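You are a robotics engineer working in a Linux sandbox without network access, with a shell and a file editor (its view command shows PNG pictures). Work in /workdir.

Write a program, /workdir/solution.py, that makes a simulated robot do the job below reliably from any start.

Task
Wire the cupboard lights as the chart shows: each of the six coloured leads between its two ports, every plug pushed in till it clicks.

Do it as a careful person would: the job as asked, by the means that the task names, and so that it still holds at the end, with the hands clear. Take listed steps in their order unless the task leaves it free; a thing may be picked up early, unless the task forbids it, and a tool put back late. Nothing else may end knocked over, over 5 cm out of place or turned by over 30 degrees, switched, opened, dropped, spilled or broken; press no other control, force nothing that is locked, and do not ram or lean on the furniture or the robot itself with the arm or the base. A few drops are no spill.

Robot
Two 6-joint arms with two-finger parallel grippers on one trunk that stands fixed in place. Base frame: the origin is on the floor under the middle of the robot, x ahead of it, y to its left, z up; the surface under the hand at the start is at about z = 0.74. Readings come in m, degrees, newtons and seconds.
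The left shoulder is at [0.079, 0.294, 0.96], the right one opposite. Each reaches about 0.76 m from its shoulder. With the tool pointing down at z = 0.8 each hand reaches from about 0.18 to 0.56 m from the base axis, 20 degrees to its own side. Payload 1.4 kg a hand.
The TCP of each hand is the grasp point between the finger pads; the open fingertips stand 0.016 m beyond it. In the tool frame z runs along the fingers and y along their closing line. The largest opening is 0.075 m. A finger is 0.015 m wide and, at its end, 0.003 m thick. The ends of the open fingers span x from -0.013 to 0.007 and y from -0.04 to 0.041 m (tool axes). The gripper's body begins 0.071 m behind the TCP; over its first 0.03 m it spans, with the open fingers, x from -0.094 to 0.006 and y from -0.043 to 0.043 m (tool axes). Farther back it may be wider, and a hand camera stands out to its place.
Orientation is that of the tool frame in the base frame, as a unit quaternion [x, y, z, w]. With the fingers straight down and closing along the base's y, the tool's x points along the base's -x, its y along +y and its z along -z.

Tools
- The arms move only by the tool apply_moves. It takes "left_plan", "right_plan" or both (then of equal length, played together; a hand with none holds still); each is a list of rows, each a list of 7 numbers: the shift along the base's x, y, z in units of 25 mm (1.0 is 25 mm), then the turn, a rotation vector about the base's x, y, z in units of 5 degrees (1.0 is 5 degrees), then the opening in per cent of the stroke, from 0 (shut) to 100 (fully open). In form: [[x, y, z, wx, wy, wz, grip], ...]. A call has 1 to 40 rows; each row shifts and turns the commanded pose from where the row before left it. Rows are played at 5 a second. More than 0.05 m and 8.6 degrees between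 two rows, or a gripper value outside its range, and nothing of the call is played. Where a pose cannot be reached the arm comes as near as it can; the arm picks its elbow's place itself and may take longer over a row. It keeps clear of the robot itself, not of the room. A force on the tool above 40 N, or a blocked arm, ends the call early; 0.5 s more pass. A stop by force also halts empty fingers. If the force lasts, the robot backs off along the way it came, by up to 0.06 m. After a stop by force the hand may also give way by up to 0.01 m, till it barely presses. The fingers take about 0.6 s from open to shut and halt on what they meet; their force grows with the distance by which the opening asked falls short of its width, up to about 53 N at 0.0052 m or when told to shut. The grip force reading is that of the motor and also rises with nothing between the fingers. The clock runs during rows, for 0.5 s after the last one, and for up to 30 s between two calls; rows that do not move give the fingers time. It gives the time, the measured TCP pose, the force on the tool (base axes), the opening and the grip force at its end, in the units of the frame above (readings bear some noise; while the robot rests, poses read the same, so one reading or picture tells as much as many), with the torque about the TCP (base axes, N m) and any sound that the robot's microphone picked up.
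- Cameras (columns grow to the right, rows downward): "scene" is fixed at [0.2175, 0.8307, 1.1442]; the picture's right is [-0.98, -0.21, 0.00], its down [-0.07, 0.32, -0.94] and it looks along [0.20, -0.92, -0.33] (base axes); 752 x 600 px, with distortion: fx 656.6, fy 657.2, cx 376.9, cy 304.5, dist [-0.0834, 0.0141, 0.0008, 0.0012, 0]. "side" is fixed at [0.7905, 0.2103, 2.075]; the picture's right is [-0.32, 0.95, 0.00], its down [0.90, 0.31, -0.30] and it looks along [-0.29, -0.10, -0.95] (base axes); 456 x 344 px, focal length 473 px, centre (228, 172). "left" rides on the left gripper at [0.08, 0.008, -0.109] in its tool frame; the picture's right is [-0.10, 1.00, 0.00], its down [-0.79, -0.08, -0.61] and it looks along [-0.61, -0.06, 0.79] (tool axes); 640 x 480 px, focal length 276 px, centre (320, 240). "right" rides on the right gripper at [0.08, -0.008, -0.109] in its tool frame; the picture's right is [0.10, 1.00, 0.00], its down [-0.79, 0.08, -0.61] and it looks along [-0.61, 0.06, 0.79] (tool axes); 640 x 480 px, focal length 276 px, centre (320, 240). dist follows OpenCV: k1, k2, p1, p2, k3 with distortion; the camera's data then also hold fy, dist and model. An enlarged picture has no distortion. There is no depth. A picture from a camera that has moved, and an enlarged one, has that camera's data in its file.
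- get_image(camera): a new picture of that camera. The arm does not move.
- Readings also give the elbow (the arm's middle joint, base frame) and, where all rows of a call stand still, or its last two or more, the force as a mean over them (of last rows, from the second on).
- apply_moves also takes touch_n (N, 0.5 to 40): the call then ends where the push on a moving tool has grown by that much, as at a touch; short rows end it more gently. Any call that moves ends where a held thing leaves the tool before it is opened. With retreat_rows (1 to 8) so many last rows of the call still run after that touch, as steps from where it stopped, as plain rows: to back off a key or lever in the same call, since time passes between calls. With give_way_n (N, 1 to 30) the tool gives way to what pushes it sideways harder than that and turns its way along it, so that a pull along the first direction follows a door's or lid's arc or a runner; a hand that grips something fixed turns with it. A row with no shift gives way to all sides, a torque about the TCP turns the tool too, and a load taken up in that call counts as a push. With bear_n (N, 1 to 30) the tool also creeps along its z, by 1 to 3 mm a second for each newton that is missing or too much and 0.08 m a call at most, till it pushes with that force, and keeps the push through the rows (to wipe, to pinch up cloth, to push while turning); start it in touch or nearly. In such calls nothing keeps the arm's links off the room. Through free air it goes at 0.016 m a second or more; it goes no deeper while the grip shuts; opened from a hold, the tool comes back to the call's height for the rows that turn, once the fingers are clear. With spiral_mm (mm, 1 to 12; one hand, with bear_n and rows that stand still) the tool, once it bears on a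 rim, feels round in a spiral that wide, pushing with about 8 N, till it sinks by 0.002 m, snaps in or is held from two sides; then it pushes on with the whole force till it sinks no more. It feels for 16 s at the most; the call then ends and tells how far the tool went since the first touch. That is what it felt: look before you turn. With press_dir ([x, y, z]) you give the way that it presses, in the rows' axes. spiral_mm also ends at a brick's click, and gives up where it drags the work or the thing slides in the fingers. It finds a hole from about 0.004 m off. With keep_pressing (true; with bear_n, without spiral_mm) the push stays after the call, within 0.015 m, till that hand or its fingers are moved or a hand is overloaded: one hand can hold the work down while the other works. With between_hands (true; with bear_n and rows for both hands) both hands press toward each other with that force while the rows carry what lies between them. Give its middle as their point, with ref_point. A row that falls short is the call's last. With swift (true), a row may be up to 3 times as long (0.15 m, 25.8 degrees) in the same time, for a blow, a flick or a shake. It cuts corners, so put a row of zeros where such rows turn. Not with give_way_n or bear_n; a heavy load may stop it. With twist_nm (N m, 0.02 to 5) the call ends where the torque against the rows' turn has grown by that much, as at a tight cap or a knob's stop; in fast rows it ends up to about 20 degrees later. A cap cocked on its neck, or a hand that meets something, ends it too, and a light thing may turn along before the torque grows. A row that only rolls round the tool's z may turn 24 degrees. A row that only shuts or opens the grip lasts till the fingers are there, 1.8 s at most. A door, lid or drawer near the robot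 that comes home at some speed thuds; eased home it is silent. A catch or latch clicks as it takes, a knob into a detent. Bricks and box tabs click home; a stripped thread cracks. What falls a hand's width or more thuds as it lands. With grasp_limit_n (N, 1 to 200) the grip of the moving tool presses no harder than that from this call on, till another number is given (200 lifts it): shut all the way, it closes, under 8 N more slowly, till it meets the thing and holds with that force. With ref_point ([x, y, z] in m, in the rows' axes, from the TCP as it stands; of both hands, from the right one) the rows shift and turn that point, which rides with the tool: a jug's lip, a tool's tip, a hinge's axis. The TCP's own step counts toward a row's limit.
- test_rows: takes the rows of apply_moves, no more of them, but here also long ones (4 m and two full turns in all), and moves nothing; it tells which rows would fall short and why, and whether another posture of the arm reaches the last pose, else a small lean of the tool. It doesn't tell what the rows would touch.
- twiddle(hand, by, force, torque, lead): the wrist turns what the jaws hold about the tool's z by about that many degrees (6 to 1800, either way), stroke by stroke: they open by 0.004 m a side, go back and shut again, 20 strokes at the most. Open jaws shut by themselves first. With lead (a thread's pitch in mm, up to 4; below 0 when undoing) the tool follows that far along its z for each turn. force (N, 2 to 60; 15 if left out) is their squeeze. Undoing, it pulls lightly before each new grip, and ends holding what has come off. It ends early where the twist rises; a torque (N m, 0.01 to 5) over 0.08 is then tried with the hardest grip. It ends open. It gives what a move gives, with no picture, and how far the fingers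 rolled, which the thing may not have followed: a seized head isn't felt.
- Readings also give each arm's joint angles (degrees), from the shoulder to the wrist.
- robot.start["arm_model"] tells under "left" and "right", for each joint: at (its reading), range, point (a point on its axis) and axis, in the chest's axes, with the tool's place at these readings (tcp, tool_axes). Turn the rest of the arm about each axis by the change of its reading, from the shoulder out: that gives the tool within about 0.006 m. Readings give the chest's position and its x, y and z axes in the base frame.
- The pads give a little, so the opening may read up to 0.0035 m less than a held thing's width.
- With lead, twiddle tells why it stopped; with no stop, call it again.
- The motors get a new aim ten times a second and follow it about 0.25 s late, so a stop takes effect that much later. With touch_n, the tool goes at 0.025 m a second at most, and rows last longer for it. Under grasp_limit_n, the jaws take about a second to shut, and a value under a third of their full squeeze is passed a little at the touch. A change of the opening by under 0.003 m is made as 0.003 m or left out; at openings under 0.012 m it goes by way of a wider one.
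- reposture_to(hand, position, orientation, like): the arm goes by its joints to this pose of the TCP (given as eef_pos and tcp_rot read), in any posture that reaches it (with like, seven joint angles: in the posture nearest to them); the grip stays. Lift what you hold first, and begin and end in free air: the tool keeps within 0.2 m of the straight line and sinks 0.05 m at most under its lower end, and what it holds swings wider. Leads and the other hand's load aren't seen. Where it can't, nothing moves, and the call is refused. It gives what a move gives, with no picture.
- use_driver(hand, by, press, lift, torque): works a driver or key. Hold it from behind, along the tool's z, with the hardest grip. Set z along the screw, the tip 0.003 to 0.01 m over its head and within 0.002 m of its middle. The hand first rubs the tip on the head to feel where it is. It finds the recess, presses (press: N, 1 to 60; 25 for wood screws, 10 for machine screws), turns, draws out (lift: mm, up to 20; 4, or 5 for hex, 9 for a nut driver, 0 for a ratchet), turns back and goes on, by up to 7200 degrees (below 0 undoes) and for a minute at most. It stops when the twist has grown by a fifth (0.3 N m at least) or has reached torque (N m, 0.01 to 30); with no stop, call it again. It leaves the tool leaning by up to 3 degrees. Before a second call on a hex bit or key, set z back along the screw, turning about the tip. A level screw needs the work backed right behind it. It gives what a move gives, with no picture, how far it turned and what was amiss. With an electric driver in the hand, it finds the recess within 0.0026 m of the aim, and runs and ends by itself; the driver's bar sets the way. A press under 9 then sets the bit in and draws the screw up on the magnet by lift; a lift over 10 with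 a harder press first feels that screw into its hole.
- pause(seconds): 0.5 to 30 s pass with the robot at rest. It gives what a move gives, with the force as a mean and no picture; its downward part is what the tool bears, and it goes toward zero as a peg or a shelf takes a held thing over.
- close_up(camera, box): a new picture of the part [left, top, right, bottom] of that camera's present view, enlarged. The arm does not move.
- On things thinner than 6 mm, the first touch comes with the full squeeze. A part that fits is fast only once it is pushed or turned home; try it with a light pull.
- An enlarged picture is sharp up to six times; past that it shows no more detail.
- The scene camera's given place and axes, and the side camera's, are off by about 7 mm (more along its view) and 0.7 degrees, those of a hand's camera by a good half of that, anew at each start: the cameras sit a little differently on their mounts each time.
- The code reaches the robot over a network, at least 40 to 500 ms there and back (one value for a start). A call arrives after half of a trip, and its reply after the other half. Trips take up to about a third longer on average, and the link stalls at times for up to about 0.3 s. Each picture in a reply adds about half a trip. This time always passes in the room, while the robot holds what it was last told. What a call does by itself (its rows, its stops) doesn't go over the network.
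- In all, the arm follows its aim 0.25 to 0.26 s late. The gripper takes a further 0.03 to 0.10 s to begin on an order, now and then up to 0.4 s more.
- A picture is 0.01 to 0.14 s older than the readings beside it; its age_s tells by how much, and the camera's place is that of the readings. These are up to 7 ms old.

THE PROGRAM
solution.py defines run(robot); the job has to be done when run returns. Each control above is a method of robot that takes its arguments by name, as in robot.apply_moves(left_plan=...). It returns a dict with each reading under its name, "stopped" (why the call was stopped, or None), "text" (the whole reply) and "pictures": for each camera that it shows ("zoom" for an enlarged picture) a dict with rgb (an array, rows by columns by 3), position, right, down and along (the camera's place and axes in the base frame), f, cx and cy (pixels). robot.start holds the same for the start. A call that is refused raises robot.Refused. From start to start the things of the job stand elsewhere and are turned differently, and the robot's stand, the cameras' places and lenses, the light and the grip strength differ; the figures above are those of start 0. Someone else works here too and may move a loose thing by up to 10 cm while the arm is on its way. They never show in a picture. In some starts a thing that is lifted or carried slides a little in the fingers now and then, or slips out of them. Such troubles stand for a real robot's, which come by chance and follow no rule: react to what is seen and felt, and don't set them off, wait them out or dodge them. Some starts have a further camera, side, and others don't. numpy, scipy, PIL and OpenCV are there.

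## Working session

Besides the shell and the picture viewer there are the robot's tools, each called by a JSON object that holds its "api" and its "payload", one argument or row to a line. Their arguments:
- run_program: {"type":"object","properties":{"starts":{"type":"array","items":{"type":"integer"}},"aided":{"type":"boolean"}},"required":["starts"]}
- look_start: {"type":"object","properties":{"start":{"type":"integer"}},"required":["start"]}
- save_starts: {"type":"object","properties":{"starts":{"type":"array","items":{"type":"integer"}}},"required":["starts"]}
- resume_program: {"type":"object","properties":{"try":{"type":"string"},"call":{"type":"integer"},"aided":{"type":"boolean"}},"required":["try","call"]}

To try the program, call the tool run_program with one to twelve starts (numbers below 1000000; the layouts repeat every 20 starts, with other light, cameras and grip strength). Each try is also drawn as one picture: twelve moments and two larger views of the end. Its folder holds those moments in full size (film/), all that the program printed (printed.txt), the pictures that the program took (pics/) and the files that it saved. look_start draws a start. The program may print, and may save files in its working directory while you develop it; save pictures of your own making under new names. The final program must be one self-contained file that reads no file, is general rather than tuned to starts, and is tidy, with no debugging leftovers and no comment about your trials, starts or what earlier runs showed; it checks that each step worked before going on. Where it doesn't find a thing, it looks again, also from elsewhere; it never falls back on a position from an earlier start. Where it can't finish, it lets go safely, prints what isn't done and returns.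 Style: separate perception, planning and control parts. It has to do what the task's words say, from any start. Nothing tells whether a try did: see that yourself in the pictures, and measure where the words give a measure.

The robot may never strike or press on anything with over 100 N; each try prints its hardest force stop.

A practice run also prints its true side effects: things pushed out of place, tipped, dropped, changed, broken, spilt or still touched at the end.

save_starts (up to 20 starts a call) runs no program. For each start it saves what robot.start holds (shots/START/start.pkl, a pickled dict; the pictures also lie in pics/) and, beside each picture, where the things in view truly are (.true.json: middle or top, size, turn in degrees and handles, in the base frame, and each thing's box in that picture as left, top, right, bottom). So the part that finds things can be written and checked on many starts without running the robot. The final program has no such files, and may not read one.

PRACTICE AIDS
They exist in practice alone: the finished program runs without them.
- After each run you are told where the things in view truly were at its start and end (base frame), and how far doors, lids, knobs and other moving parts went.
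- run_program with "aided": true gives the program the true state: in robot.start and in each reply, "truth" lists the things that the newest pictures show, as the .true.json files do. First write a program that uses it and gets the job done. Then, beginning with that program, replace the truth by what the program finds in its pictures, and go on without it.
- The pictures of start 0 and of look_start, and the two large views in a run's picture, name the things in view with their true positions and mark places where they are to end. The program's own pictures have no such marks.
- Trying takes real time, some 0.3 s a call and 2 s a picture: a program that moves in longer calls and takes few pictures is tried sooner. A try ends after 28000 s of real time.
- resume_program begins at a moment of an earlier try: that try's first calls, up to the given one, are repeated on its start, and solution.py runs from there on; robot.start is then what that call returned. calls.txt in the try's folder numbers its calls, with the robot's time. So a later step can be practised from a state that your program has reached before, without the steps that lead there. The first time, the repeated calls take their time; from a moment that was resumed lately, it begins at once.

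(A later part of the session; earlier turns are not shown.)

```bash
cd /workdir && cat src/60_control.py src/65_skills.py
```

```text
# --------------------------------------------------------------------------------------
# Control: one arm
# --------------------------------------------------------------------------------------
def camera_pose(picture):
    axes = np.array([picture["right"], picture["down"], picture["along"]], float).T
    return Pose(turn(rotvec_of(axes)), np.array(picture["position"], float))


class Setback(Exception):
    """A step did not work out."""


class Arm:
    """One arm, moved and seen in the board frame.

    Each joint is a spring with friction between its aim and its reading. The aims are kept
    track of, so that they can lead the joints by their friction and by the load to be borne.
    """
    STIFFNESS = np.array([80.0, 80.0, 80.0, 13.5, 13.5, 13.5])       # N m per radian
    STICTION = np.radians([0.17, 0.75, 0.5, 0.45, 0.3, 0.3])
    SHAKE = np.radians([0.5, 1.3, 1.2, -1.0, 0.7, 0.7])
    FADING = (1.15, -1.1, -1.05, 1.0, 0.95, -0.9, -0.85, 0.8, 0.75, -0.7, -0.65, 0.55, 0.5, -0.4, 0.0)

    def __init__(self, robot, side):
        self.robot, self.side = robot, side
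        self.sign = 1 if side == "left" else -1
        self.chain = Chain(robot.start, side)
        seat = self.chain.tool.inverse() @ camera_pose(robot.start["pictures"][side])
        self.calibration = Calibration(self.chain, seat)
        self.aim = self.chain.home.copy()
        self.aim_known = True
        self.friction, self.sag = self.STICTION.copy(), np.zeros(6)
        self.opening = STROKE
        self.clicked = False
        self._take(robot.start)

    def _take(self, reply):
        axes = Rotation.from_quat(reply[self.side + "_tcp_rot"]).as_matrix()
        angles = np.radians(reply[self.side + "_joint angles"])[Chain.JOINTS]
        self.q = self.chain.inverse(Pose(axes, np.array(reply[self.side + "_eef_pos"])), angles)
        self.gap = reply[self.side + "_finger_gap"]
        self._listen(reply)

    def _listen(self, reply):
        self.clicked |= any(line.startswith("heard") and ("snap" in line or "click" in line)
                            for line in reply["text"].splitlines())

    @property
    def tool(self):
        return self.calibration.tool(self.q)

    def joints_for(self, tool):
        """The joint readings for a pose of the tool, or None if it is out of reach."""
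        target = self.calibration.target(tool)
        offset = target.p - self.chain.points[0]
        bearing = np.arctan2(offset[1], offset[0])
        q = self.chain.inverse(target, np.r_[bearing, np.radians([30, 115, 0, 90]), bearing])
        return q - self.calibration.state[Calibration.OFFSETS] if self.chain.reaches(target, q) else None

    def look(self, at=None, zoom=1.0):
        """A picture from the hand's camera, enlarged around a point if one is given."""
        if at is None:
            reply = self.robot.get_image(camera=self.side)
        else:
            whole = self.view_of(self.robot.start["pictures"][self.side])
            half = whole.centre / zoom
            middle = np.clip(whole.project(at), half, 2 * whole.centre - half)
            box = [int(round(v)) for v in (*(middle - half), *(middle + half))]
            reply = self.robot.close_up(camera=self.side, box=box)
        self._listen(reply)
        picture = reply["pictures"][self.side if at is None else "zoom"]
        self.q = self.chain.inverse(camera_pose(picture) @ self.calibration.given_seat.inverse(), self.q)
        return self.view_of(picture)

    def view_of(self, picture):
        centre = np.array([picture["cx"], picture["cy"]], float)
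        return View(np.ascontiguousarray(picture["rgb"]), picture["f"], centre, self.q, self.calibration.camera(self.q))

    def play(self, aims):
        """Send the joints' aims, a row for each, or several where the step is long."""
        steps = [self.aim]
        for q in aims:
            twist = self.chain.forward(steps[-1])[0].twist_to(self.chain.forward(q)[0])
            steps += list(np.linspace(steps[-1], q, steps_for(twist, 0.04) + 1)[1:])
        grip = float(np.clip(100 * self.opening / STROKE, 0, 100))
        for first in range(0, len(steps) - 1, 40):
            poses = [self.chain.forward(q)[0] for q in steps[first:first + 41]]
            twists = [a.twist_to(b) for a, b in zip(poses, poses[1:])]
            rows = [[*map(float, t[:3] / 0.025), *map(float, np.degrees(t[3:]) / 5), grip] for t in twists]
            reply = self.robot.apply_moves(**{self.side + "_plan": rows})
            self._take(reply)
            if reply["stopped"]:
                self.aim, self.aim_known = self.q.copy(), False
                raise Setback(reply["stopped"])
            self.aim = steps[first + len(rows)]

    def move(self, *goals, step=0.035, settle=False):
        """Go along straight lines through the goals. Settling shakes the joints ever less,
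        which ends their sticking."""
        aims, start = [self.aim], self.calibration.tool(self.aim)
        for goal in goals:
            twist = start.twist_to(goal)
            for share in np.linspace(0, 1, steps_for(twist, step) + 1)[1:]:
                aims.append(self.calibration.joints(start.nudged(share * twist), aims[-1]))
            start = goal
        if settle:
            aims += [aims[-1] + share * self.SHAKE for share in self.FADING]
        self.play(aims[1:] + aims[-1:])

    def steer(self, goals, forces=np.zeros(3), at=np.zeros(3)):
        """Take small, exact steps through the goals, with a force for each at a point of the tool.
        Returns which way each joint was to go last, and by how much it has fallen short."""
        aims, last = [], self.q
        for goal, force in zip(goals, np.broadcast_to(forces, (len(goals), 3))):
            q = self.calibration.joints(goal, last)
            way = np.clip((q - last) / np.radians(0.1), -1, 1)
            torques = self.calibration.jacobian(q).T @ np.r_[force, np.cross(goal.R @ at, force)]
            aims.append(q + self.sag + way * self.friction + torques / self.STIFFNESS)
            last = q
        self.play([(self.aim + aims[0]) / 2] + aims + aims[-1:])
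        return way, last - self.q

    def approach(self, goals, at=np.zeros(3)):
        """Steer through free air, learning the joints' friction and sag. Returns how far a point
        of the tool is off."""
        way, short = self.steer(goals, at=at)
        short = 0.35 * np.clip(short, -self.STICTION, self.STICTION) * (np.abs(way) == 1)
        self.sag = np.clip(self.sag + short, -2 * self.STICTION, 2 * self.STICTION)
        self.friction = np.clip(self.friction + way * short, 0.3 * self.STICTION, 2.5 * self.STICTION)
        return self.tool(at) - goals[-1](at)

    def grip(self, opening):
        self.opening = opening
        self.play([self.aim] * 2)

    def regain_aim(self):
        """After a stop the aim is known only roughly: in free air, set it anew."""
        if self.aim_known:
            return
        pose = self.chain.forward(self.aim)[0]
        try:
            self._take(self.robot.reposture_to(
                hand=self.side, position=pose.p.tolist(), orientation=Rotation.from_matrix(pose.R).as_quat().tolist(),
                like=np.insert(np.degrees(self.aim), 2, 0.0).tolist()))
        except self.robot.Refused:
            return
        self.aim_known = True


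# --------------------------------------------------------------------------------------
# Control: what a hand does
# --------------------------------------------------------------------------------------
TRAVEL_HEIGHT, CARRY_HEIGHT = 0.10, 0.07
ROW_MIDDLE = PORTS[[0, -1], 1].mean()
BEFORE_PORT = np.array([-0.017, 0.0, -0.007])       # with the pin's tip here, the camera sees the port
HOLDING = (BODY_WIDTH - 0.0022, BODY_WIDTH + 0.0008)    # the gap reads within this on a plug's body


class Hand:
    """The steps of the job, as one hand takes them. Each raises Setback if it fails."""
    # x, y from the row's middle toward the arm's own side, z, yaw toward that side, pitch
    SURVEY = ((-0.17, 0.10, 0.13, 0, 40), (-0.14, 0.10, 0.13, 0, 45), (-0.13, -0.02, 0.13, -10, 45),
              (-0.08, 0.05, 0.10, 15, 40), (-0.07, 0.22, 0.09, 0, 30), (-0.09, 0.15, 0.16, -20, 15),
              (-0.17, 0.20, 0.11, -10, 30), (-0.06, 0.30, 0.05, 0, 35), (-0.06, 0.14, 0.05, 0, 35),
              (-0.06, 0.0, 0.05, 0, 35))

    def __init__(self, robot, side):
        self.arm = Arm(robot, side)
        self.table = None
        self.parked = False

    def strain(self, *poses):
        """How awkward these poses of the tool are for the arm; infinite if one is out of reach."""
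        worst = 0.0
        for pose in poses:
            q = self.arm.joints_for(pose)
            if q is None or q[2] < np.radians(20):
                return np.inf
            worst = max(worst, abs(q[0]) + 2 * max(0.0, np.radians(70) - q[2]))
        return worst

    def within_reach(self, pose):
        """The pose itself, or else one on the way from it to the middle of the arm's range."""
        easy = self.arm.calibration.board.inverse()([0.36, 0.25 * self.arm.sign, 0.0])
        for share in np.linspace(0, 1, 21):
            nearer = pose.shifted(share * (easy - pose.p) * [1, 1, 0])
            q = self.arm.joints_for(nearer)
            if q is not None and q[2] > np.radians(35):
                return nearer
        raise Setback("a pose is out of reach")

    def travel(self, goal, height=TRAVEL_HEIGHT, step=0.035):
        """Go up, across above the leads, and down."""
        arm, self.parked = self.arm, False
        arm.calibration.play[:] = 0
        start = arm.calibration.tool(arm.aim)
        up = [at_height(start, height)] if start.p[2] < height - 0.005 else []
        over = [at_height(goal, height)] if goal.p[2] < height else []
        arm.move(*up, *over, goal, step=step)

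    def park(self):
        if not self.parked:
            rest = Pose(tool_axes(0, 0), np.array([0.30, 0.42 * self.arm.sign, TABLE_Z + 0.26]))
            self.travel(self.arm.calibration.board.inverse() @ rest)
            self.parked = True

    def calibrate(self):
        """Look at the row of ports from several sides, then at the hand's own fingertips."""
        arm, calibration = self.arm, self.arm.calibration
        backgrounds = [arm.robot.start["pictures"][arm.side]["rgb"]]
        for aside, (x, y, z, yaw, pitch) in itertools.product((0.0, -0.08, 0.08), self.SURVEY):
            if len(calibration.sightings) < 2:      # the board's place is still unsure
                x, z = min(x, -0.13), max(z, 0.13)
            place = np.array([x, ROW_MIDDLE + arm.sign * y + aside, z])
            self.travel(self.within_reach(Pose(tool_axes(arm.sign * yaw, pitch), place)))
            view = arm.look()
            backgrounds.append(view.rgb)
            ports = track_ports(view, range(len(PORTS)), 0.012) if calibration.sightings else {}
            if len(ports) < 4 and len(calibration.sightings) < 3:
                ports = identify_ports(view)
            if len(ports) >= 2:
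                calibration.add(view, ports)
            if len(calibration.sightings) >= len(self.SURVEY):
                apexes = finger_apexes(view, arm.tool, arm.gap, backgrounds)
                if apexes is not None:
                    calibration.shift_seat(seat_shift(view, arm.tool, arm.gap, apexes))
                    return
        raise Setback(f"the {arm.side} hand could not be calibrated against the ports")

    def map_of(self, view, seated):
        hidden = hand_mask(view, self.arm.tool, self.arm.gap, 0.003)
        hidden |= plug_mask(view, [seated_plug(port) for port in seated], 0.003 * view.f / 0.3)
        return TableMap(view, hidden, self.table)

    def overview(self, x, y, seated):
        self.arm.opening = STROKE
        self.travel(self.within_reach(overview_pose(x, y)))
        self.arm.regain_aim()
        view = self.arm.look()
        table = table_colour(view, hand_mask(view, self.arm.tool, self.arm.gap, 0.003))
        self.table = self.table if table is None else table
        if self.table is None:
            raise Setback("the table is not in sight")
        return self.map_of(view, seated)

    def empty_ports(self, port):
        """Which of the ports around this one show empty."""
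        self.arm.opening = STROKE
        self.travel(self.within_reach(Pose(tool_axes(0, 25), PORTS[port] + [-0.05, 0, 0.075])))
        return set(track_ports(self.arm.look(PORTS[port], 1.5), range(len(PORTS)), 0.005))

    def locate(self, colour, plug, seated, zoom):
        """Look closely at a lying plug. Returns its pose, or None, and the map around it."""
        view = self.arm.look(plug.p, zoom)
        table = self.map_of(view, seated)
        for rating, match in table.plugs(colour):
            if rating > 0.35 and np.linalg.norm(match.p - plug.p) < 0.015:
                doubt = np.array([0.003, 0.003, 1e-4, 0.01, 0.01, 0.15])
                return fit_plug(view, table.picture_shares[colour], match, doubt)[0], table
        return None, table

    def hover(self, colour, plug, pinch, seated):
        """Go to just above a lying plug. Returns its pose as seen from there, or None."""
        self.arm.opening = 0.034
        self.travel((plug @ pinch.pose).shifted([0, 0, 0.05]))
        seen, _ = self.locate(colour, plug, seated, 2.5)
        return seen if seen and abs(wrapped(seen.yaw - plug.yaw)) < 25 else None

    def take_hold(self, tool, opening):
        """Come down to a pose and shut the fingers."""
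        arm = self.arm

        def above(*heights):
            return [tool.shifted([0, 0, height]) for height in heights]

        arm.opening = opening
        arm.move(*above(0.045, 0.03), step=0.01)
        if np.linalg.norm(arm.approach(above(0.026, 0.022))) > 0.0015:
            arm.approach(above(0.018))
        arm.steer(above(0.014, 0.01, 0.006, 0.003))
        arm.steer([tool])
        if np.linalg.norm(arm.tool.p - tool.p) > 0.0015:
            arm.steer([tool])
        if arm.tool.p[2] > tool.p[2] + 0.005:
            raise Setback("the fingers have met something on the way down")
        arm.grip(0.0)

    def take_plug(self, colour, plug, pinch):
        """Shut the fingers on a plug's body. Returns the plug's pose in the tool's frame."""
        self.take_hold(plug @ pinch.pose, pinch.opening)
        self.check_hold(colour)
        return held_in(self.arm.tool, plug)

    def check_hold(self, colour):
        if not HOLDING[0] < self.arm.gap < HOLDING[1]:
            raise Setback(f"the fingers do not hold the {colour} plug by its body")

    def drag(self, colour, start, opening, path):
        """Slide a part of a lead over the table, beneath whatever lies across it."""
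        self.take_hold(start, opening)
        if self.arm.gap < 0.001:
            raise Setback(f"the fingers have missed the {colour} lead")
        self.arm.steer([start.shifted([0, 0, 0.003])])
        self.arm.move(*[tool.shifted([0, 0, 0.004]) for tool in path], step=0.01)

    def lay_down(self, tool):
        """Put what the fingers hold back on the table, with the tool at this pose."""
        self.travel(tool.shifted([0, 0, 0.025]), CARRY_HEIGHT, step=0.02)
        self.arm.steer([tool.shifted([0, 0, height]) for height in (0.018, 0.012, 0.007, 0.003, 0.002)])

    def let_go(self):
        """Open the fingers a little and draw them up and back."""
        arm = self.arm
        arm.grip(min(arm.opening if arm.opening > 0 else arm.gap + 0.011, STROKE))
        tool = arm.tool
        if tool.p[2] < TRAVEL_HEIGHT - 0.03:
            arm.move(tool.shifted([-0.003, 0, 0.03]), at_height(tool.shifted([-0.015, 0, 0]), TRAVEL_HEIGHT), step=0.015)

    def sight(self, colour, port, held, seated):
        """In front of a port, see where the empty ports are and how the plug sits in the fingers."""
        arm = self.arm
        self.check_hold(colour)
        view = arm.look(PORTS[port] - [0.015, 0, 0], 2.0)
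        ports = track_ports(view, set(range(len(PORTS))) - seated, 0.005)
        if ports:
            arm.calibration.add(view, ports)
        sits = plug_in_hand(view, colour_shares(view.rgb, self.table)[colour], arm.tool, arm.gap, held)
        if sits and abs(held.twist_to(sits)[4]) > np.radians(9):
            raise Setback(f"the {colour} plug has turned in the fingers")
        return sits or held

    def plug_in(self, colour, port, held, seated):
        """Carry a plug to its port and push it in till it clicks."""
        arm = self.arm
        before = plug_at(port, colour, BEFORE_PORT) @ held.inverse()
        if np.linalg.norm(arm.tool.p - before.p) > 0.02:
            self.travel(before.shifted([-0.03, 0, 0.015]), CARRY_HEIGHT, step=0.02)
        for radius in (0.003, 0.0045, 0.006):
            arm.move(before, step=0.01, settle=True)
            pin = Pin(arm, colour, port, self.sight(colour, port, held, seated))
            if pin.push_home(radius):
                return
            pin.withdraw()
        raise Setback(f"the {colour} plug does not go into {PORT_NAMES[port]}")


class Pin:
    """The pin of a held plug, steered by the offset of its tip from a port's mouth."""
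    INWARD = np.array([1.0, 0.0, -0.1])
    LEAN, SWAY = 0.0, 0.0
    PUSHES = (10, 13, 16, 19, 22, 25, 28, 31)

    def __init__(self, arm, colour, port, held):
        self.arm, self.port, self.held = arm, port, held
        self.colour, self.point = colour, held(pin_tip(colour))

    @property
    def tip(self):
        return self.arm.tool(self.point) - PORTS[self.port]

    def poses(self, tips, leans=np.zeros(3)):
        return [plug_at(self.port, self.colour, tip, lean) @ self.held.inverse()
                for tip, lean in zip(tips, np.broadcast_to(leans, (len(tips), 3)))]

    def press(self, push, around=np.zeros((2, 3))):
        """Push lightly along the port's axis, at these offsets from it."""
        self.arm.steer(self.poses(around + self.tip * [1, 0, 0]), push * self.INWARD, self.point)

    def shove(self, push):
        """Build up a push, or a pull, wiggle the plug under it, and ease off again."""
        shares = np.r_[0.3, 0.6, 0.8, np.ones(8), 0.7, 0.4, 0.15, 0.0]
        wiggle = np.vstack([np.zeros((4, 3)), circle(0.0, 1.0, 6), np.zeros((5, 3))])
        self.arm.steer(self.poses([self.tip * [1, 0, 0]] * len(shares), np.radians(self.LEAN) * wiggle),
                       push * shares[:, None] * (self.INWARD + self.SWAY * wiggle), self.point)

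    def push_home(self, radius):
        """Touch the port with the pin, feel round for the hole, and push ever harder.
        Tells whether it has clicked."""
        arm = self.arm
        arm.approach(self.poses([[-0.014, 0, -0.002], [-0.011, 0, 0]]), self.point)
        for x in (-0.008, -0.005, -0.003):
            if np.abs(arm.approach(self.poses([[x, 0, 0]]), self.point)[1:]).max() < 0.001 and x > -0.006:
                break
        arm.clicked = False
        arm.steer(self.poses([[-0.001, 0, 0], [0.001, 0, 0], [0.003, 0, 0]]), at=self.point)
        self.press(2.0)
        self.press(3.0, spiral(radius))
        for push in self.PUSHES:
            self.shove(push)
            if arm.clicked or (push >= 16 and self.tip[0] < 0.0015):
                break
        return arm.clicked

    def withdraw(self):
        """Pull the pin out of the port, as gently as will do."""
        for pull in (0, 3, 6, 10, 14, 18):
            if pull < 8:
                self.arm.steer(self.poses([[-0.009, 0, 0]] * 2), -pull * self.INWARD, self.point)
            else:
                self.shove(-pull)
            if self.tip[0] < -0.004:
                return
        raise Setback(f"the {self.colour} plug sticks in {PORT_NAMES[self.port]}")
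```

```bash
cd /workdir && cat src/70_job.py dev_tail.py
```

```text
# --------------------------------------------------------------------------------------
# The job
# --------------------------------------------------------------------------------------
class Job:
    MOST_SETBACKS = 18      # for each lead

    def __init__(self, robot):
        self.hands = [Hand(robot, side) for side in ("left", "right")]
        self.seated = set()         # ports in which a plug has clicked
        self.doubtful = set()       # ports in which a plug may stick without having clicked
        self.lying = {colour: [] for colour in CHART}
        self.setbacks = dict.fromkeys(CHART, 0)
        self.failures = []          # where grasps have failed

    def use(self, hand):
        for other in self.hands:
            if other is not hand:
                other.park()
        return hand

    def hand_at(self, y):
        return self.hands[int(self.hands[0].arm.calibration.board([-0.1, y, 0])[1] < 0)]

    def hand_for(self, *poses):
        """The hand that reaches these poses of the tool best, or None."""
        strain, index = min((hand.strain(*poses), index) for index, hand in enumerate(self.hands))
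        return self.hands[index] if strain < np.inf else None

    def open_ports(self, colour):
        return [port for port in CHART[colour] if port not in self.seated]

    def look_over(self, x, y, hand=None):
        """Look down on the table, and note the plugs that lie there."""
        table = self.use(hand or self.hand_at(y)).overview(x, y, self.seated | self.doubtful)
        middle = table.view.pose.p[1]
        for colour in CHART:
            found = table.plugs(colour) if self.open_ports(colour) else []
            found = [pose for rating, pose in found
                     if rating > LEAST_RATING[colour] and abs(pose.p[1] - middle) < 0.25 and pose.p[0] < -0.02]
            unseen = [pose for pose in self.lying[colour]
                      if abs(pose.p[1] - middle) > 0.25 or table.at(np.float32(table.seen), pose.p[None])[0] < 0.5]
            self.lying[colour] = (found + unseen)[:len(self.open_ports(colour))]
        return table

    def search(self, colour):
        """Look for a lead's loose plugs, from several places if need be, and last from above them.
        Returns the hand that has looked, and its map."""
        expected = self.lying[colour] or [seated_plug(port).shifted([-0.1, 0, 0]) for port in self.open_ports(colour)]
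        x, y = viewpoint(expected)
        for place in ((x, y), (-0.3, y + 0.12), (-0.3, y - 0.12), (-0.18, y + 0.06), (-0.18, y - 0.06),
                      (-0.27, ROW_MIDDLE + 0.25), (-0.27, ROW_MIDDLE), (-0.27, ROW_MIDDLE - 0.25), (-0.27, y)):
            self.lying[colour] = []
            table = self.look_over(*place)
            if self.lying[colour]:
                better = viewpoint(self.lying[colour])
                if abs(better[1] - place[1]) > 0.05 or better[0] < place[0] - 0.05:
                    place, table = better, self.look_over(*better)
                break
        return self.hand_at(place[1]), table

    def surroundings(self, table, colour, plug):
        others = [pose for poses in self.lying.values() for pose in poses if np.linalg.norm(pose.p - plug.p) > 0.011]
        return Surroundings(table, colour, others, self.seated | self.doubtful, self.hands[0].arm.calibration.board)

    def work_on(self, colour):
        """Bring one more plug of a lead into its port, or nearer to that."""
        for port in self.doubtful.intersection(CHART[colour]):
            return self.plug_anew(colour, port)
        looking, table = self.search(colour)
        if not self.lying[colour]:
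            return self.fetch_by_cord(colour, table)
        blocked = []
        for plug, port in plug_choices(colour, self.lying[colour], self.seated):
            seen, near = looking.locate(colour, plug, self.seated, 2.0)
            plug = seen or plug
            around = self.surroundings(near, colour, plug)
            failures = sum(np.linalg.norm(place - plug.p) < 0.012 for place in self.failures)
            for pinch in around.grasps(plug) if failures < 2 else []:
                hand = self.hand_for(plug @ pinch.pose, seated_plug(port) @ pinch.pose)
                if hand:
                    return self.connect(self.use(hand), colour, plug, pinch, port)
            blocked.append((failures, plug, port, around, near.cord(colour, plug, 0.16)))
        _, plug, port, around, cord = min(blocked, key=lambda item: item[0])
        self.drag(colour, plug, port, around, around.holds(plug, cord, True))

    def connect(self, hand, colour, plug, pinch, port):
        """Take a plug off the table and plug it in; else put it back."""
        self.failures.append(plug.p)
        if hand.table is None:
            hand.overview(-0.27, plug.p[1], self.seated)
        plug = hand.hover(colour, plug, pinch, self.seated)
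        if plug is None:
            raise Setback(f"the {colour} plug is not where it was")
        try:
            self.insert(hand, colour, port, hand.take_plug(colour, plug, pinch), plug @ pinch.pose)
            self.failures.pop()
            self.lying[colour] = [pose for pose in self.lying[colour] if np.linalg.norm(pose.p - plug.p) > 0.02]
        finally:
            hand.let_go()

    def insert(self, hand, colour, port, held, put_back):
        try:
            hand.plug_in(colour, port, held, self.seated | self.doubtful)
            self.seated.add(port)
        except Setback:
            self.doubtful.add(port)
            if hand.arm.gap > 0.002 and (hand.arm.tool @ held)(pin_tip(colour))[0] < -0.003:
                hand.lay_down(put_back)
            raise

    def plug_anew(self, colour, port):
        """Pull out a plug that sticks in its port without having clicked, and push it in again."""
        self.doubtful.discard(port)
        plug, pinch = seated_plug(port).shifted([-0.004, 0, 0]), Pinch(plug_grasp(), 0.026, 0.0)
        hand = self.hand_for(plug @ pinch.pose)
        if hand is None or port in self.use(hand).empty_ports(port):
            return
        try:
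            hand.travel((plug @ pinch.pose).shifted([0, 0, 0.05]))
            held = hand.take_plug(colour, plug, pinch)
            self.doubtful.add(port)
            Pin(hand.arm, colour, port, held).withdraw()
            self.doubtful.discard(port)
            self.insert(hand, colour, port, held, lying_plug(-0.09, PORTS[port, 1], 0) @ pinch.pose)
        finally:
            hand.let_go()

    def drag(self, colour, plug, port, around, pinches):
        """Slide a plug that cannot be taken where it lies to a better place."""
        self.setbacks[colour] += 1
        spots = around.free_spots(plug, port)[:60:3]
        tried = sum(np.linalg.norm(place - plug.p) < 0.012 for place in self.failures)
        self.failures.append(plug.p)
        skipped = 3 * max(0, tried - 2) % max(len(pinches), 1)
        for pinch in pinches[skipped:] + pinches[:skipped]:
            if not self.hand_for(plug @ pinch.pose):
                continue
            for spot in spots:
                path = around.drag_path(plug, pinch, spot)
                hand = path and self.hand_for(plug @ pinch.pose, *path)
                if hand:
                    try:
                        start = (self.use(hand).hover(colour, plug, pinch, self.seated) or plug) @ pinch.pose
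                        hand.drag(colour, start, pinch.opening, path)
                    finally:
                        hand.let_go()
                    self.lying[colour] = [spot]
                    return
        raise Setback(f"the {colour} plug can be neither taken nor dragged")

    def fetch_by_cord(self, colour, table):
        """Follow the cord from a lead's seated plug to where it gets lost, and draw that end out."""
        for port in self.seated.intersection(CHART[colour]):
            cord = table.cord(colour, seated_plug(port), CORD_LENGTH)[::-1]
            if len(cord) > 24:
                x, y = cord[0] - cord[3]
                plug = lying_plug(*cord[0], np.degrees(np.arctan2(y, x))) @ Pose(np.eye(3), np.array([-SLEEVE_END, 0, 0]))
                around = self.surroundings(table, colour, plug)
                return self.drag(colour, plug, self.open_ports(colour)[0], around, around.holds(plug, cord[:-16], False))
        raise Setback(f"no {colour} plug is to be seen")

    def check_ports(self):
        """Look at all ports once more; one that shows empty has lost its plug."""
        for port in (1, 4, 7, 10):
            self.seated -= self.use(self.hand_at(PORTS[port, 1])).empty_ports(port)

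    def wire(self):
        while (colour := next_lead(self.lying, self.seated, self.setbacks)) and self.setbacks[colour] < self.MOST_SETBACKS:
            try:
                self.work_on(colour)
            except Setback as setback:
                print(f"Setback: {setback}.")
                self.setbacks[colour] += 1

    def run(self):
        left, right = self.hands
        self.use(right).calibrate()
        self.look_over(-0.29, ROW_MIDDLE - 0.2, right)
        left.arm.calibration.expect_board(right.arm.calibration)
        self.use(left).calibrate()
        self.look_over(-0.29, ROW_MIDDLE + 0.2, left)
        for _ in range(3):
            self.wire()
            wired = set(self.seated)
            self.check_ports()
            if self.seated == wired:
                break

    def finish(self):
        for hand in self.hands:
            try:
                hand.park()
            except Setback as setback:
                print(f"The {hand.arm.side} hand is not parked: {setback}.")
        for colour in CHART:
            for port in self.open_ports(colour):
                print(f"Not done: the {colour} lead is not plugged into {PORT_NAMES[port]}.")
        if len(self.seated) == len(PORTS):
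            print("All twelve plugs have clicked into their ports.")


def run(robot):
    job = Job(robot)
    try:
        job.run()
    except Setback as setback:
        print(f"Given up: {setback}.")
    job.finish()


# ---- development logging ----
import pickle,sys,time,traceback
LOG=[];TXT=open('log.txt','w');CTX={}
np.set_printoptions(precision=4,suppress=True,linewidth=200)
def pack(v):
    if isinstance(v,View): return dict(v.__dict__,pose=(v.pose.R,v.pose.p),rgb=cv2.imencode('.png',v.rgb)[1])
    if isinstance(v,Pose): return (v.R,v.p)
    return v
def keep(tag,**kw): LOG.append(dict(tag=tag,n=CTX.get('n',0),**{k:pack(v) for k,v in kw.items()}))
def say(*a): print('[%d]'%CTX.get('n',0),*a,file=TXT,flush=True)
def mm(v): return (np.asarray(v)*1e3).round(1)
def pl(p): return '%.0f,%.0f,%.0f'%(p.p[0]*1e3,p.p[1]*1e3,p.yaw)
def wrap(owner,name):
    def deco(f):
        old=getattr(owner,name) if owner else globals()[name]
        g=lambda *a,**k:f(old,*a,**k)
        setattr(owner,name,g) if owner else globals().__setitem__(name,g)
    return deco
class Counted:
    def __init__(s,r): s.r=r
    def __getattr__(s,k):
        v=getattr(s.r,k)
        if k in('start','Refused'): return v
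        def f(**kw):
            CTX['n']=CTX.get('n',0)+1;r=v(**kw)
            for l in r['text'].split('\n'):
                if l.startswith(('heard','stopped')): say('   *',l[:150])
            return r
        return f
def ctx(arm): return dict(tool=arm.tool,gap=arm.gap,side=arm.side,table=CTX['hands'][arm.side].table,colour=CTX.get('colour'),port=CTX.get('port'))
@wrap(Hand,'__init__')
def _(old,self,robot,side):
    old(self,robot,side);CTX.setdefault('hands',{})[side]=self
@wrap(Arm,'_take')
def _(old,self,reply):
    old(self,reply);self.reply=reply;CTX['arm']=self
@wrap(Arm,'play')
def _(old,self,aims):
    q0=self.q.copy()
    try: old(self,aims)
    finally: keep('call',side=self.side,aims=np.array(aims),q0=q0,q=self.q.copy(),F=self.reply[self.side+'_ft_force'],T=self.reply[self.side+'_ft_torque'],gap=self.gap,tool=self.tool,time=self.reply['time'])
@wrap(Arm,'look')
def _(old,self,*a,**k):
    v=old(self,*a,**k);CTX['view']=v;CTX['arm']=self;return v
@wrap(Arm,'steer')
def _(old,self,goals,forces=np.zeros(3),at=np.zeros(3)):
    r=old(self,goals,forces,at);fx=np.atleast_2d(forces)[:,0];push=fx[np.abs(fx).argmax()]
    if CTX.get('port') is not None and np.any(at): say('   push %4.1f'%push,'tip',mm(self.tool(at)-PORTS[CTX['port']]),'goal',mm(goals[-1](at)-PORTS[CTX['port']]),'F',self.reply[self.side+'_ft_force'],'rows',len(goals));keep('push',push=push,tip=self.tool(at)-PORTS[CTX['port']],clicked=self.clicked,port=CTX['port'],rows=len(goals),F=self.reply[self.side+'_ft_force'],variant=CTX.get('variant'))
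    else: say('   steer err',mm(self.tool.p-goals[-1].p),'z',mm(goals[-1].p[2]))
    return r
@wrap(Calibration,'add')
def _(old,self,view,px):
    t=self.tool(view.q);old(self,view,px);say('  ports',list(px),mm(self.tool(view.q).p-t.p))
@wrap(Calibration,'shift_seat')
def _(old,self,sh):
    old(self,sh);say('CAL finger seat',mm(sh),'hand',mm(self.state[6:9]),'board',self.state[12:],'offs',np.degrees(self.state[:6]).round(1))
@wrap(None,'fit_plug')
def _(old,view,share,prior,*a,**k):
    p,s=old(view,share,prior,*a,**k);t=prior.twist_to(p);say('  fit',CTX.get('stage'),mm(t[:3]),np.degrees(t[3:]).round(1),'support %.1f %.1f'%tuple(s))
    keep('fit',v=view if view is not CTX.get('kept') else None,prior=prior,plug=p,support=min(s),stage=CTX.get('stage'),**ctx(CTX['arm']));CTX['kept']=view;return p,s
@wrap(Job,'look_over')
def _(old,self,x,y,h=None):
    m=old(self,x,y,h);h=h or self.hand_at(y)
    keep('over',v=m.view,seated=set(self.seated),lying={c:[pack(p) for p in l] for c,l in self.lying.items()},**ctx(h.arm))
    say('over',h.arm.side,'x %.0f y %.0f'%(x*1e3,y*1e3),' '.join('%s:%s'%(c,';'.join(pl(p) for p in l)) for c,l in self.lying.items() if l));return m
@wrap(Hand,'locate')
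def _(old,self,colour,plug,seated,zoom):
    CTX['stage']='hover' if zoom>2.2 else 'top';r=old(self,colour,plug,seated,zoom)
    if r[0] is None: keep('lost',v=r[1].view,plug=plug,stage=CTX['stage'],**ctx(self.arm));say('NOTE lost from',CTX['stage'])
    return r
@wrap(Job,'connect')
def _(old,self,hand,colour,plug,pinch,port):
    CTX['port']=None;say('PICK',hand.arm.side,colour,pl(plug),'along %.0f open %.0f cost %.2f'%(pinch.pose(PAD_TIP)[0]*1e3,pinch.opening*1e3,pinch.cost+30*pinch.opening))
    old(self,hand,colour,plug,pinch,port)
@wrap(Hand,'drag')
def _(old,self,colour,start,opening,path):
    say('DRAG',self.arm.side,colour,'at',mm(start(PAD_TIP)),'yaw %.0f'%wrapped(start.yaw+180),'open',mm(opening),'to',mm(path[-1](PAD_TIP)),'yaw %.0f'%wrapped(path[-1].yaw+180));old(self,colour,start,opening,path);say('NOTE gap',self.arm.gap)
@wrap(Hand,'take_hold')
def _(old,self,tool,opening):
    try: old(self,tool,opening)
    finally: say('  hold err',mm(self.arm.tool.p-tool.p),'gap',self.arm.gap,'fr',np.degrees(self.arm.friction).round(1),'sag',np.degrees(self.arm.sag).round(1))
@wrap(Hand,'plug_in')
def _(old,self,colour,port,*a):
    CTX.update(port=port,stage='front',tries=0);say('PLUG',colour,port);old(self,colour,port,*a);say('  SEATED',port,'tries',CTX['tries'])
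@wrap(Job,'plug_anew')
def _(old,self,colour,port):
    CTX['port']=port;say('PICK ANEW',colour,port);old(self,colour,port)
@wrap(Hand,'empty_ports')
def _(old,self,port):
    r=old(self,port);keep('check',v=CTX['view'],empty=r,at=port,**ctx(self.arm));say('CHECK',port,r);return r
@wrap(Pin,'push_home')
def _(old,self,*a):
    CTX['tries']+=1
    if VARIANTS:
        CTX['k']=CTX.get('k',-1)+1;CTX['variant'],Pin.LEAN,Pin.SWAY=VARIANTS[CTX['k']%len(VARIANTS)];say('NOTE',CTX['variant'])
    ok=old(self,*a)
    if HOME_PICS or not ok:
        v=self.arm.look(PORTS[self.port]-[.015,0,0],3.0);keep('home' if ok else 'miss',v=v,plug=self.arm.tool@self.held,**ctx(self.arm))
    return ok
@wrap(Job,'work_on')
def _(old,self,colour):
    CTX['colour']=colour;CTX['port']=None
    try: old(self,colour)
    except Setback as e: say('SETBACK',colour,e);raise
HOME_PICS=False;VARIANTS=[('plain',0,0),('lean',2.0,0),('sway',0,.15)]
_print=print
def print(*a,**k):
    if k or not str(a[0]).startswith('Setback'): _print(*a,**k)
_run=run
def run(robot):
    t=time.process_time()
    try: _run(Counted(robot))
    finally: say('END cpu %.0f'%(time.process_time()-t),'time',CTX['arm'].reply['time']);pickle.dump(LOG,open('log.pkl','wb'))
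```

```bash
cd /workdir && cat src/50_plan.py src/40_calib.py
```

```text
# --------------------------------------------------------------------------------------
# Planning: poses and the order of work
# --------------------------------------------------------------------------------------
GRASP_PITCH = 35.0      # the fingers' front edges then stand upright, clear of the devices
PAD_TIP, FINGER_HEEL = np.array([0.002, 0.0, 0.016]), np.array([0.007, 0.0, 0.016])


def at_height(pose, height):
    return pose.shifted([0, 0, height - pose.p[2]])


def wrapped(angle):
    return (angle + 180) % 360 - 180


def pinch_pose(point, yaw=0.0, pitch=GRASP_PITCH):
    """The tool's pose with the fingertips on either side of a point, and down to its height."""
    axes = tool_axes(yaw, pitch)
    return Pose(axes, point - np.r_[axes[:2] @ PAD_TIP, axes[2] @ FINGER_HEEL])


def plug_grasp(along=-0.009):
    """The tool's pose in the frame of a plug that it holds for pushing in."""
    return pinch_pose(np.array([along, 0, -BODY_WIDTH / 2]))


def held_in(tool, plug):
    """How a plug sits in the tool's frame once the fingers have shut on it: centred and square."""
    held, across = tool.inverse() @ plug, np.array([0.0, 1.0, 0.0])
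    ahead = unit(held.R[:, 0] * [1, 0, 1])
    return Pose(np.c_[ahead, across, np.cross(ahead, across)], held.p * [1, 0, 1])


def overview_pose(x, y):
    """The tool's pose from which its camera sees the table from this point onward."""
    return Pose(tool_axes(0, 0), np.array([x + 0.095, y, 0.16]))


def viewpoint(plugs):
    """The point from which onward to see these plugs between the open fingers."""
    places = np.array([plug.p for plug in plugs])
    return np.clip(places[:, 0].min() - 0.11, -0.33, -0.2), places[:, 1].mean()


def spiral(radius, pitch=0.0015):
    """Offsets in the plane of the devices' fronts, winding out from the middle and back in."""
    turns = np.arange(1, 8 * (round(radius / pitch) + 1) + 1) / 8
    radii = np.minimum(pitch * turns, radius * (turns[-1] - turns))
    return radii[:, None] * np.c_[0 * turns, np.cos(2 * np.pi * turns), np.sin(2 * np.pi * turns)]


def loop_of(colour):
    """Points of the loop in which a lead will lie once both its plugs are in."""
    left, right = (PORTS[port, 1] for port in CHART[colour])
    depth = 0.215 - 0.28 * (left - right)
    angles = np.linspace(0, np.pi, 120)
    across, along = np.sign(np.cos(angles)) * np.abs(np.cos(angles)) ** 0.7, np.sin(angles) ** 0.7
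    return np.c_[-depth * along, (left + right) / 2 + (left - right) / 2 * across]


def next_lead(lying, seated, setbacks):
    """The lead to go on with: one that is half done, else the first of the order in which
    the finished loops cover the fewest plugs that still lie about. A lead that gives much
    trouble waits for the others."""
    todo = [colour for colour, ports in CHART.items() if not seated.issuperset(ports)]
    if not todo:
        return None
    fewest = min(setbacks[colour] // 6 for colour in todo)
    fresh = [colour for colour in todo if setbacks[colour] // 6 == fewest]
    for colour in fresh:
        if seated.intersection(CHART[colour]):
            return colour
    covering = {(a, b): sum(np.exp(-(np.linalg.norm(loop_of(a) - plug.p[:2], axis=1).min() / 0.022) ** 2)
                            for plug in lying[b])
                for a, b in itertools.permutations(todo, 2)}
    orders = [order for order in itertools.permutations(todo) if order[0] in fresh]
    return min(orders, key=lambda order: sum(covering[pair] for pair in itertools.combinations(order, 2)))[0]


def plug_choices(colour, plugs, seated):
    """A (plug, port) for each loose plug. It is best to begin with the plug whose way leads
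    off from the other one, which else is dragged along."""
    ports = [port for port in CHART[colour] if port not in seated]
    if len(plugs) < 2:
        return [(plug, min(ports, key=lambda port: abs(PORTS[port, 1] - plug.p[1]))) for plug in plugs]
    left, right = sorted(plugs, key=lambda plug: -plug.p[1])
    choices = [(left, ports[0]), (right, ports[1])]
    return choices if right.p[1] - PORTS[ports[0], 1] < PORTS[ports[1], 1] - left.p[1] else choices[::-1]


# --------------------------------------------------------------------------------------
# Planning: where to take hold
# --------------------------------------------------------------------------------------
def grid(xs, ys, zs):
    return np.stack(np.meshgrid(xs, ys, zs), -1).reshape(-1, 3)


ROW_SPAN = np.arange(-0.70, 0.07, 0.004)
BOARD_POINTS = np.vstack([grid(BASE_PLATE_X, ROW_SPAN, np.linspace(0.002, BASE_PLATE_HEIGHT, 3)),
                          grid(0.0, ROW_SPAN, np.linspace(BASE_PLATE_HEIGHT, DEVICE_HEIGHT, 5)),
                          grid(CHART_X, ROW_SPAN[::5], np.arange(0.08, 0.2, 0.02))])
STAND_POINTS = grid(STAND_X, np.arange(-0.5, 0.5, 0.02), np.arange(TABLE_Z, STAND_Z + 0.01, 0.015))     # base frame
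PLUG_SURFACE = np.vstack([circle(x, 0.008 if abs(x) < BODY_LENGTH / 2 + 0.001 else 0.0035, 12)
                          for x in np.linspace(-0.024, 0.024, 25)])
PLUG_SURFACE[:, 1:] = np.clip(PLUG_SURFACE[:, 1:], -BODY_WIDTH / 2, BODY_WIDTH / 2)
SEATED_SURFACE = np.vstack([PLUG_SURFACE, grid(np.arange(-0.044, -0.024, 0.002), [-0.002, 0.002], 0.0)])
ABOVE_PLUG = ConvexHull(grid([-0.03, 0.026], [-0.006, 0.006], [0.012, 0.08])).equations
AROUND_PLUG = ConvexHull(PLUG_SURFACE).equations


@functools.lru_cache
def hand_planes(opening):
    """The bounding planes of each part of the hand, in the tool frame."""
    fingers = [(FINGER_HULL + [0, opening / 2, 0]) * [1, side, 1] for side in (-1, 1)]
    return [ConvexHull(part).equations for part in (*fingers, HAND_BODY_HULL, CAMERA_HULL)]


def clearance(points, pose, *hulls):
    """How far these points keep from convex hulls at a pose, at the least."""
    local = pose.inverse()(points)
    local = local[np.linalg.norm(local, axis=1) < 0.19]
    return min((local @ planes[:, :3].T + planes[:, 3]).max(1).min(initial=1.0) for planes in hulls)


@dataclass
class Pinch:
    """A way to take hold of a lead: the tool's pose in the frame of its plug, and the opening."""
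    pose: Pose
    opening: float
    cost: float
    most_turn: float = 180.0    # by how much the plug can be turned with this hold


class Surroundings:
    """What is near a loose plug: solid things as points, and the other cords as a map."""

    def __init__(self, table, colour, others, seated, board):
        self.table, self.clutter = table, np.maximum(table.clutter(colour), np.float32(0.3) * ~table.seen)
        self.fixed = np.vstack([BOARD_POINTS, board.inverse()(STAND_POINTS)]
                               + [seated_plug(port)(SEATED_SURFACE) for port in seated])
        self.solids = np.vstack([self.fixed] + [plug(PLUG_SURFACE) for plug in others])
        self.anchors = [seated_plug(port)([SLEEVE_END, 0, 0]) for port in CHART[colour] if port in seated]

    def cords_at(self, points):
        return self.table.at(self.clutter, self.table.flat(points))

    def hindrance(self, tool, opening, width):
        """How much is in the way of fingers that come down and shut on something this wide;
        from 1 on, it is too much."""
        room = min(clearance(self.solids, tool.shifted([0, 0, height]), *hand_planes(opening))
                   for height in np.arange(0, 0.045, 0.011))
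        across = np.arange(width / 2 + 0.002, opening / 2 + 0.0035, 0.001)
        swept = tool(grid(np.linspace(-0.003, 0.006, 5), np.r_[-across, across], PAD_TIP[2]))
        cords = self.cords_at(np.c_[swept[:, :2], np.full(len(swept), CORD_RADIUS)]).max()
        over_cords = tool(FINGER_HEEL)[2] > 2 * CORD_RADIUS
        return max(ramp(room, 0.005, 0.001), (0.9 if over_cords else 2.0) * cords)

    def grasps(self, plug):
        """The ways to lift a plug so that it can be pushed in, the best first."""
        if clearance(self.fixed, plug, ABOVE_PLUG) < 0.001:
            return []
        found = []
        for along, opening in itertools.product((-0.009, -0.006, -0.011), (0.026, 0.021)):
            hindrance = self.hindrance(plug @ plug_grasp(along), opening, BODY_WIDTH)
            if hindrance < 1:
                found.append(Pinch(plug_grasp(along), opening, hindrance + 30 * abs(along + 0.009) - 30 * opening))
        return sorted(found, key=lambda pinch: pinch.cost)

    def holds(self, plug, cord, plug_seen):
        """The ways to take hold of a plug or its cord so as to drag it, the best first."""
        places = []     # the fingertips' place, yaw, width of what they take, cost, most turn
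        if plug_seen:
            for along, tips in itertools.product((-0.008, 0.0, 0.008), (0.0, 0.005)):
                places.append((plug([along, 0, tips - BODY_WIDTH / 2]), plug.yaw, BODY_WIDTH, 20 * tips, 180))
            places.append((plug([SLEEVE_END + 0.005, 0, -BODY_WIDTH / 2]), plug.yaw, 0.008, 0.2, 90))
        for index in range(2 if plug_seen else 6, min(len(cord) - 1, 30), 2):
            x, y = cord[index - 1] - cord[index + 1]
            places.append((np.r_[cord[index], -0.0005], np.degrees(np.arctan2(y, x)), 2 * CORD_RADIUS,
                           0.4 + 0.03 * index, 30))
        found = []
        for (point, yaw, width, cost, most_turn), pitch, flip in itertools.product(places, (35, 18, 0), (0, 180)):
            tool, opening = pinch_pose(point, yaw + flip, pitch), width + 0.011
            if abs(wrapped(yaw + flip)) <= 105:
                hindrance = self.hindrance(tool, opening, width)
                if hindrance < 1:
                    found.append(Pinch(plug.inverse() @ tool, opening, cost + hindrance + (flip - pitch) / 500, most_turn))
        return sorted(found, key=lambda pinch: pinch.cost)

    def free_spots(self, plug, port):
        """Other places for a plug, where it can well be taken, the best first."""
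        rated = []
        for x, aside, yaw in itertools.product(np.arange(-0.15, -0.07, 0.015), np.arange(-0.09, 0.091, 0.015),
                                               range(-60, 61, 20)):
            spot = lying_plug(x, plug.p[1] + aside, yaw)
            sleeve, way = spot([SLEEVE_END, 0, 0]), np.linalg.norm(spot.p - plug.p)
            taut = any(np.linalg.norm(sleeve - anchor) > 0.68 * CORD_LENGTH for anchor in self.anchors)
            if way > 0.025 and not taut and PORTS[-1, 1] - 0.02 < spot.p[1] < 0.02:
                cords = self.cords_at(spot(grid(np.arange(-0.02, 0.021, 0.004), np.arange(-0.02, 0.021, 0.004), -0.004)))
                rated.append((5 * cords.mean() + 0.5 * cords.max() + 2 * way + 3 * abs(x + 0.11) + abs(yaw) / 300
                              + 2 * abs(spot.p[1] - PORTS[port, 1]), spot))
        return [spot for _, spot in sorted(rated, key=lambda item: item[0])]

    def drag_path(self, plug, pinch, spot):
        """The tool's way that slides a plug to a spot and then turns it, or None if it is barred."""
        angle = np.clip(wrapped(spot.yaw - plug.yaw), -pinch.most_turn, pinch.most_turn)
        start = wrapped((plug @ pinch.pose).yaw + 180)
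        angle = np.clip(start + angle, -80, 80) - start
        slid = [plug.shifted(share * (spot.p - plug.p)) for share in np.linspace(0.2, 1, 5)]
        turned = [lying_plug(*spot.p[:2], plug.yaw + share * angle) for share in np.linspace(0.25, 1, 4)]
        least = min(0.002, clearance(self.fixed, plug, AROUND_PLUG))
        for pose in slid + turned:
            if (clearance(self.fixed, pose @ pinch.pose, *hand_planes(pinch.opening)) < 0.002
                    or clearance(self.fixed, pose, AROUND_PLUG) < least):
                return None
        return [pose @ pinch.pose for pose in slid[-1:] + turned[1::2]]


# --------------------------------------------------------------------------------------
# Calibration
# --------------------------------------------------------------------------------------
class Calibration:
    """Where one hand and its camera truly are in the board frame, given the joint readings.

    The unknowns are an offset for each joint, the hand's shift at the end of the arm, the
    camera's turn on the hand and the board's place. They are fitted to all sightings of
    ports; what is left over at the latest sighting is put down to the joints' play.
    """
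    OFFSETS, HAND, CAMERA, BOARD = slice(0, 6), slice(6, 9), slice(9, 12), slice(12, 16)
    DOUBT = np.r_[np.radians([1.0, 1.5, 1.5, 2.5, 2.5, 2.5]), [0.006] * 3, np.radians([0.4] * 3),
                  0.1, 0.2, 0.0015, 0.3]
    PLAY = np.radians([0.15, 0.08, 0.08, 0.12, 0.15, 0.15])
    PIXEL_DOUBT = 0.001     # radians
    PIVOT = FINGER_APEX * [1, 0, 1]

    def __init__(self, chain, given_seat):
        self.chain, self.given_seat = chain, given_seat
        self.prior = np.r_[np.zeros(12), BOARD_GUESS, 0.0]
        self.state = self.prior.copy()
        self.sightings = []
        self.seat_shift = np.zeros(3)
        self.play = np.zeros(6)

    @property
    def board(self):
        """The board frame in the base frame."""
        x, y, z, yaw = self.state[self.BOARD]
        return Pose(turn([0, 0, yaw]), np.array([x, y, z]))

    @property
    def hand(self):
        return Pose(np.eye(3), self.state[self.HAND])

    @property
    def seat(self):
        """The camera in the tool frame; its errors turn it about the fingertips."""
        rotation = turn(self.state[self.CAMERA])
        return Pose(rotation, self.PIVOT + self.seat_shift - rotation @ self.PIVOT) @ self.given_seat

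    def tool(self, q):
        return self.board.inverse() @ self.chain.forward(q + self.state[self.OFFSETS] + self.play)[0] @ self.hand

    def camera(self, q):
        return self.tool(q) @ self.seat

    def jacobian(self, q):
        """The tool's Jacobian in the board's axes."""
        return np.kron(np.eye(2), self.board.R.T) @ self.chain.forward(q + self.state[self.OFFSETS])[1]

    def target(self, tool):
        """The pose in the base frame at which the arm's end puts the tool there."""
        return self.board @ tool @ self.hand.inverse()

    def joints(self, tool, near):
        """The joint readings at which the tool has this pose."""
        offsets = self.state[self.OFFSETS] + self.play
        return self.chain.inverse(self.target(tool), near + offsets) - offsets

    def expect_board(self, other):
        """Begin from where the other arm has found the board."""
        self.prior[self.BOARD] = self.state[self.BOARD] = other.state[self.BOARD]

    def shift_seat(self, shift):
        """The camera is found to sit this much farther on the hand; its own place stays."""
        self.seat_shift += shift
        self.state[self.HAND] -= shift

    def add(self, view, pixels):
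        """Take in a sighting of ports, {port: pixel}, and put the view at its fitted pose."""
        flat = (np.array(list(pixels.values())) - view.centre) / view.f
        self.sightings.append((view.q, PORTS[list(pixels)], flat))
        self.play = np.zeros(6)
        for _ in range(8):
            normal = np.diag(self.DOUBT ** -2.0)
            gradient = normal @ (self.prior - self.state)
            for sighting in self.sightings:
                miss, by_state, covariance = self._linearise(*sighting)
                weighed = np.linalg.solve(covariance, np.c_[by_state, miss])
                excess = max(0.0, miss @ weighed[:, -1] / len(miss) - 3) if len(self.sightings) > 4 else 0.0
                normal += by_state.T @ weighed[:, :-1] / (1 + excess / 10)
                gradient += by_state.T @ weighed[:, -1] / (1 + excess / 10)
            step = np.linalg.solve(normal, gradient)
            self.state += step
            if np.abs(step).max() < 1e-3:
                break
        miss, by_state, covariance = self._linearise(*self.sightings[-1])
        self.play = self.PLAY ** 2 * (by_state[:, self.OFFSETS].T @ np.linalg.solve(covariance, miss))
        view.pose = self.camera(view.q)

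    def _linearise(self, q, points, flat):
        """A sighting's miss, how it changes with the unknowns, and its covariance."""
        tool = self.tool(q)
        view = View(None, 1.0, np.zeros(2), q, tool @ self.seat)
        camera, none, up = view.pose.p, np.zeros((3, 3)), np.array([0.0, 0.0, 1.0])
        by_joints = self.jacobian(q)
        by_joints[:3] -= skew(camera - tool(-self.hand.p)) @ by_joints[3:]
        by_hand = np.block([[tool.R, -skew(camera - tool(self.PIVOT)) @ tool.R], [none, tool.R]])
        by_board = np.c_[np.r_[-self.board.R.T, none], np.r_[-np.cross(up, camera), -up]]
        by_state = view.pixel_jacobian(points) @ np.hstack([by_joints, by_hand, by_board])
        by_play = by_state[:, self.OFFSETS] * self.PLAY
        miss = (flat - view.project(points)).ravel()
        return miss, by_state, by_play @ by_play.T + self.PIXEL_DOUBT ** 2 * np.eye(len(miss))
```

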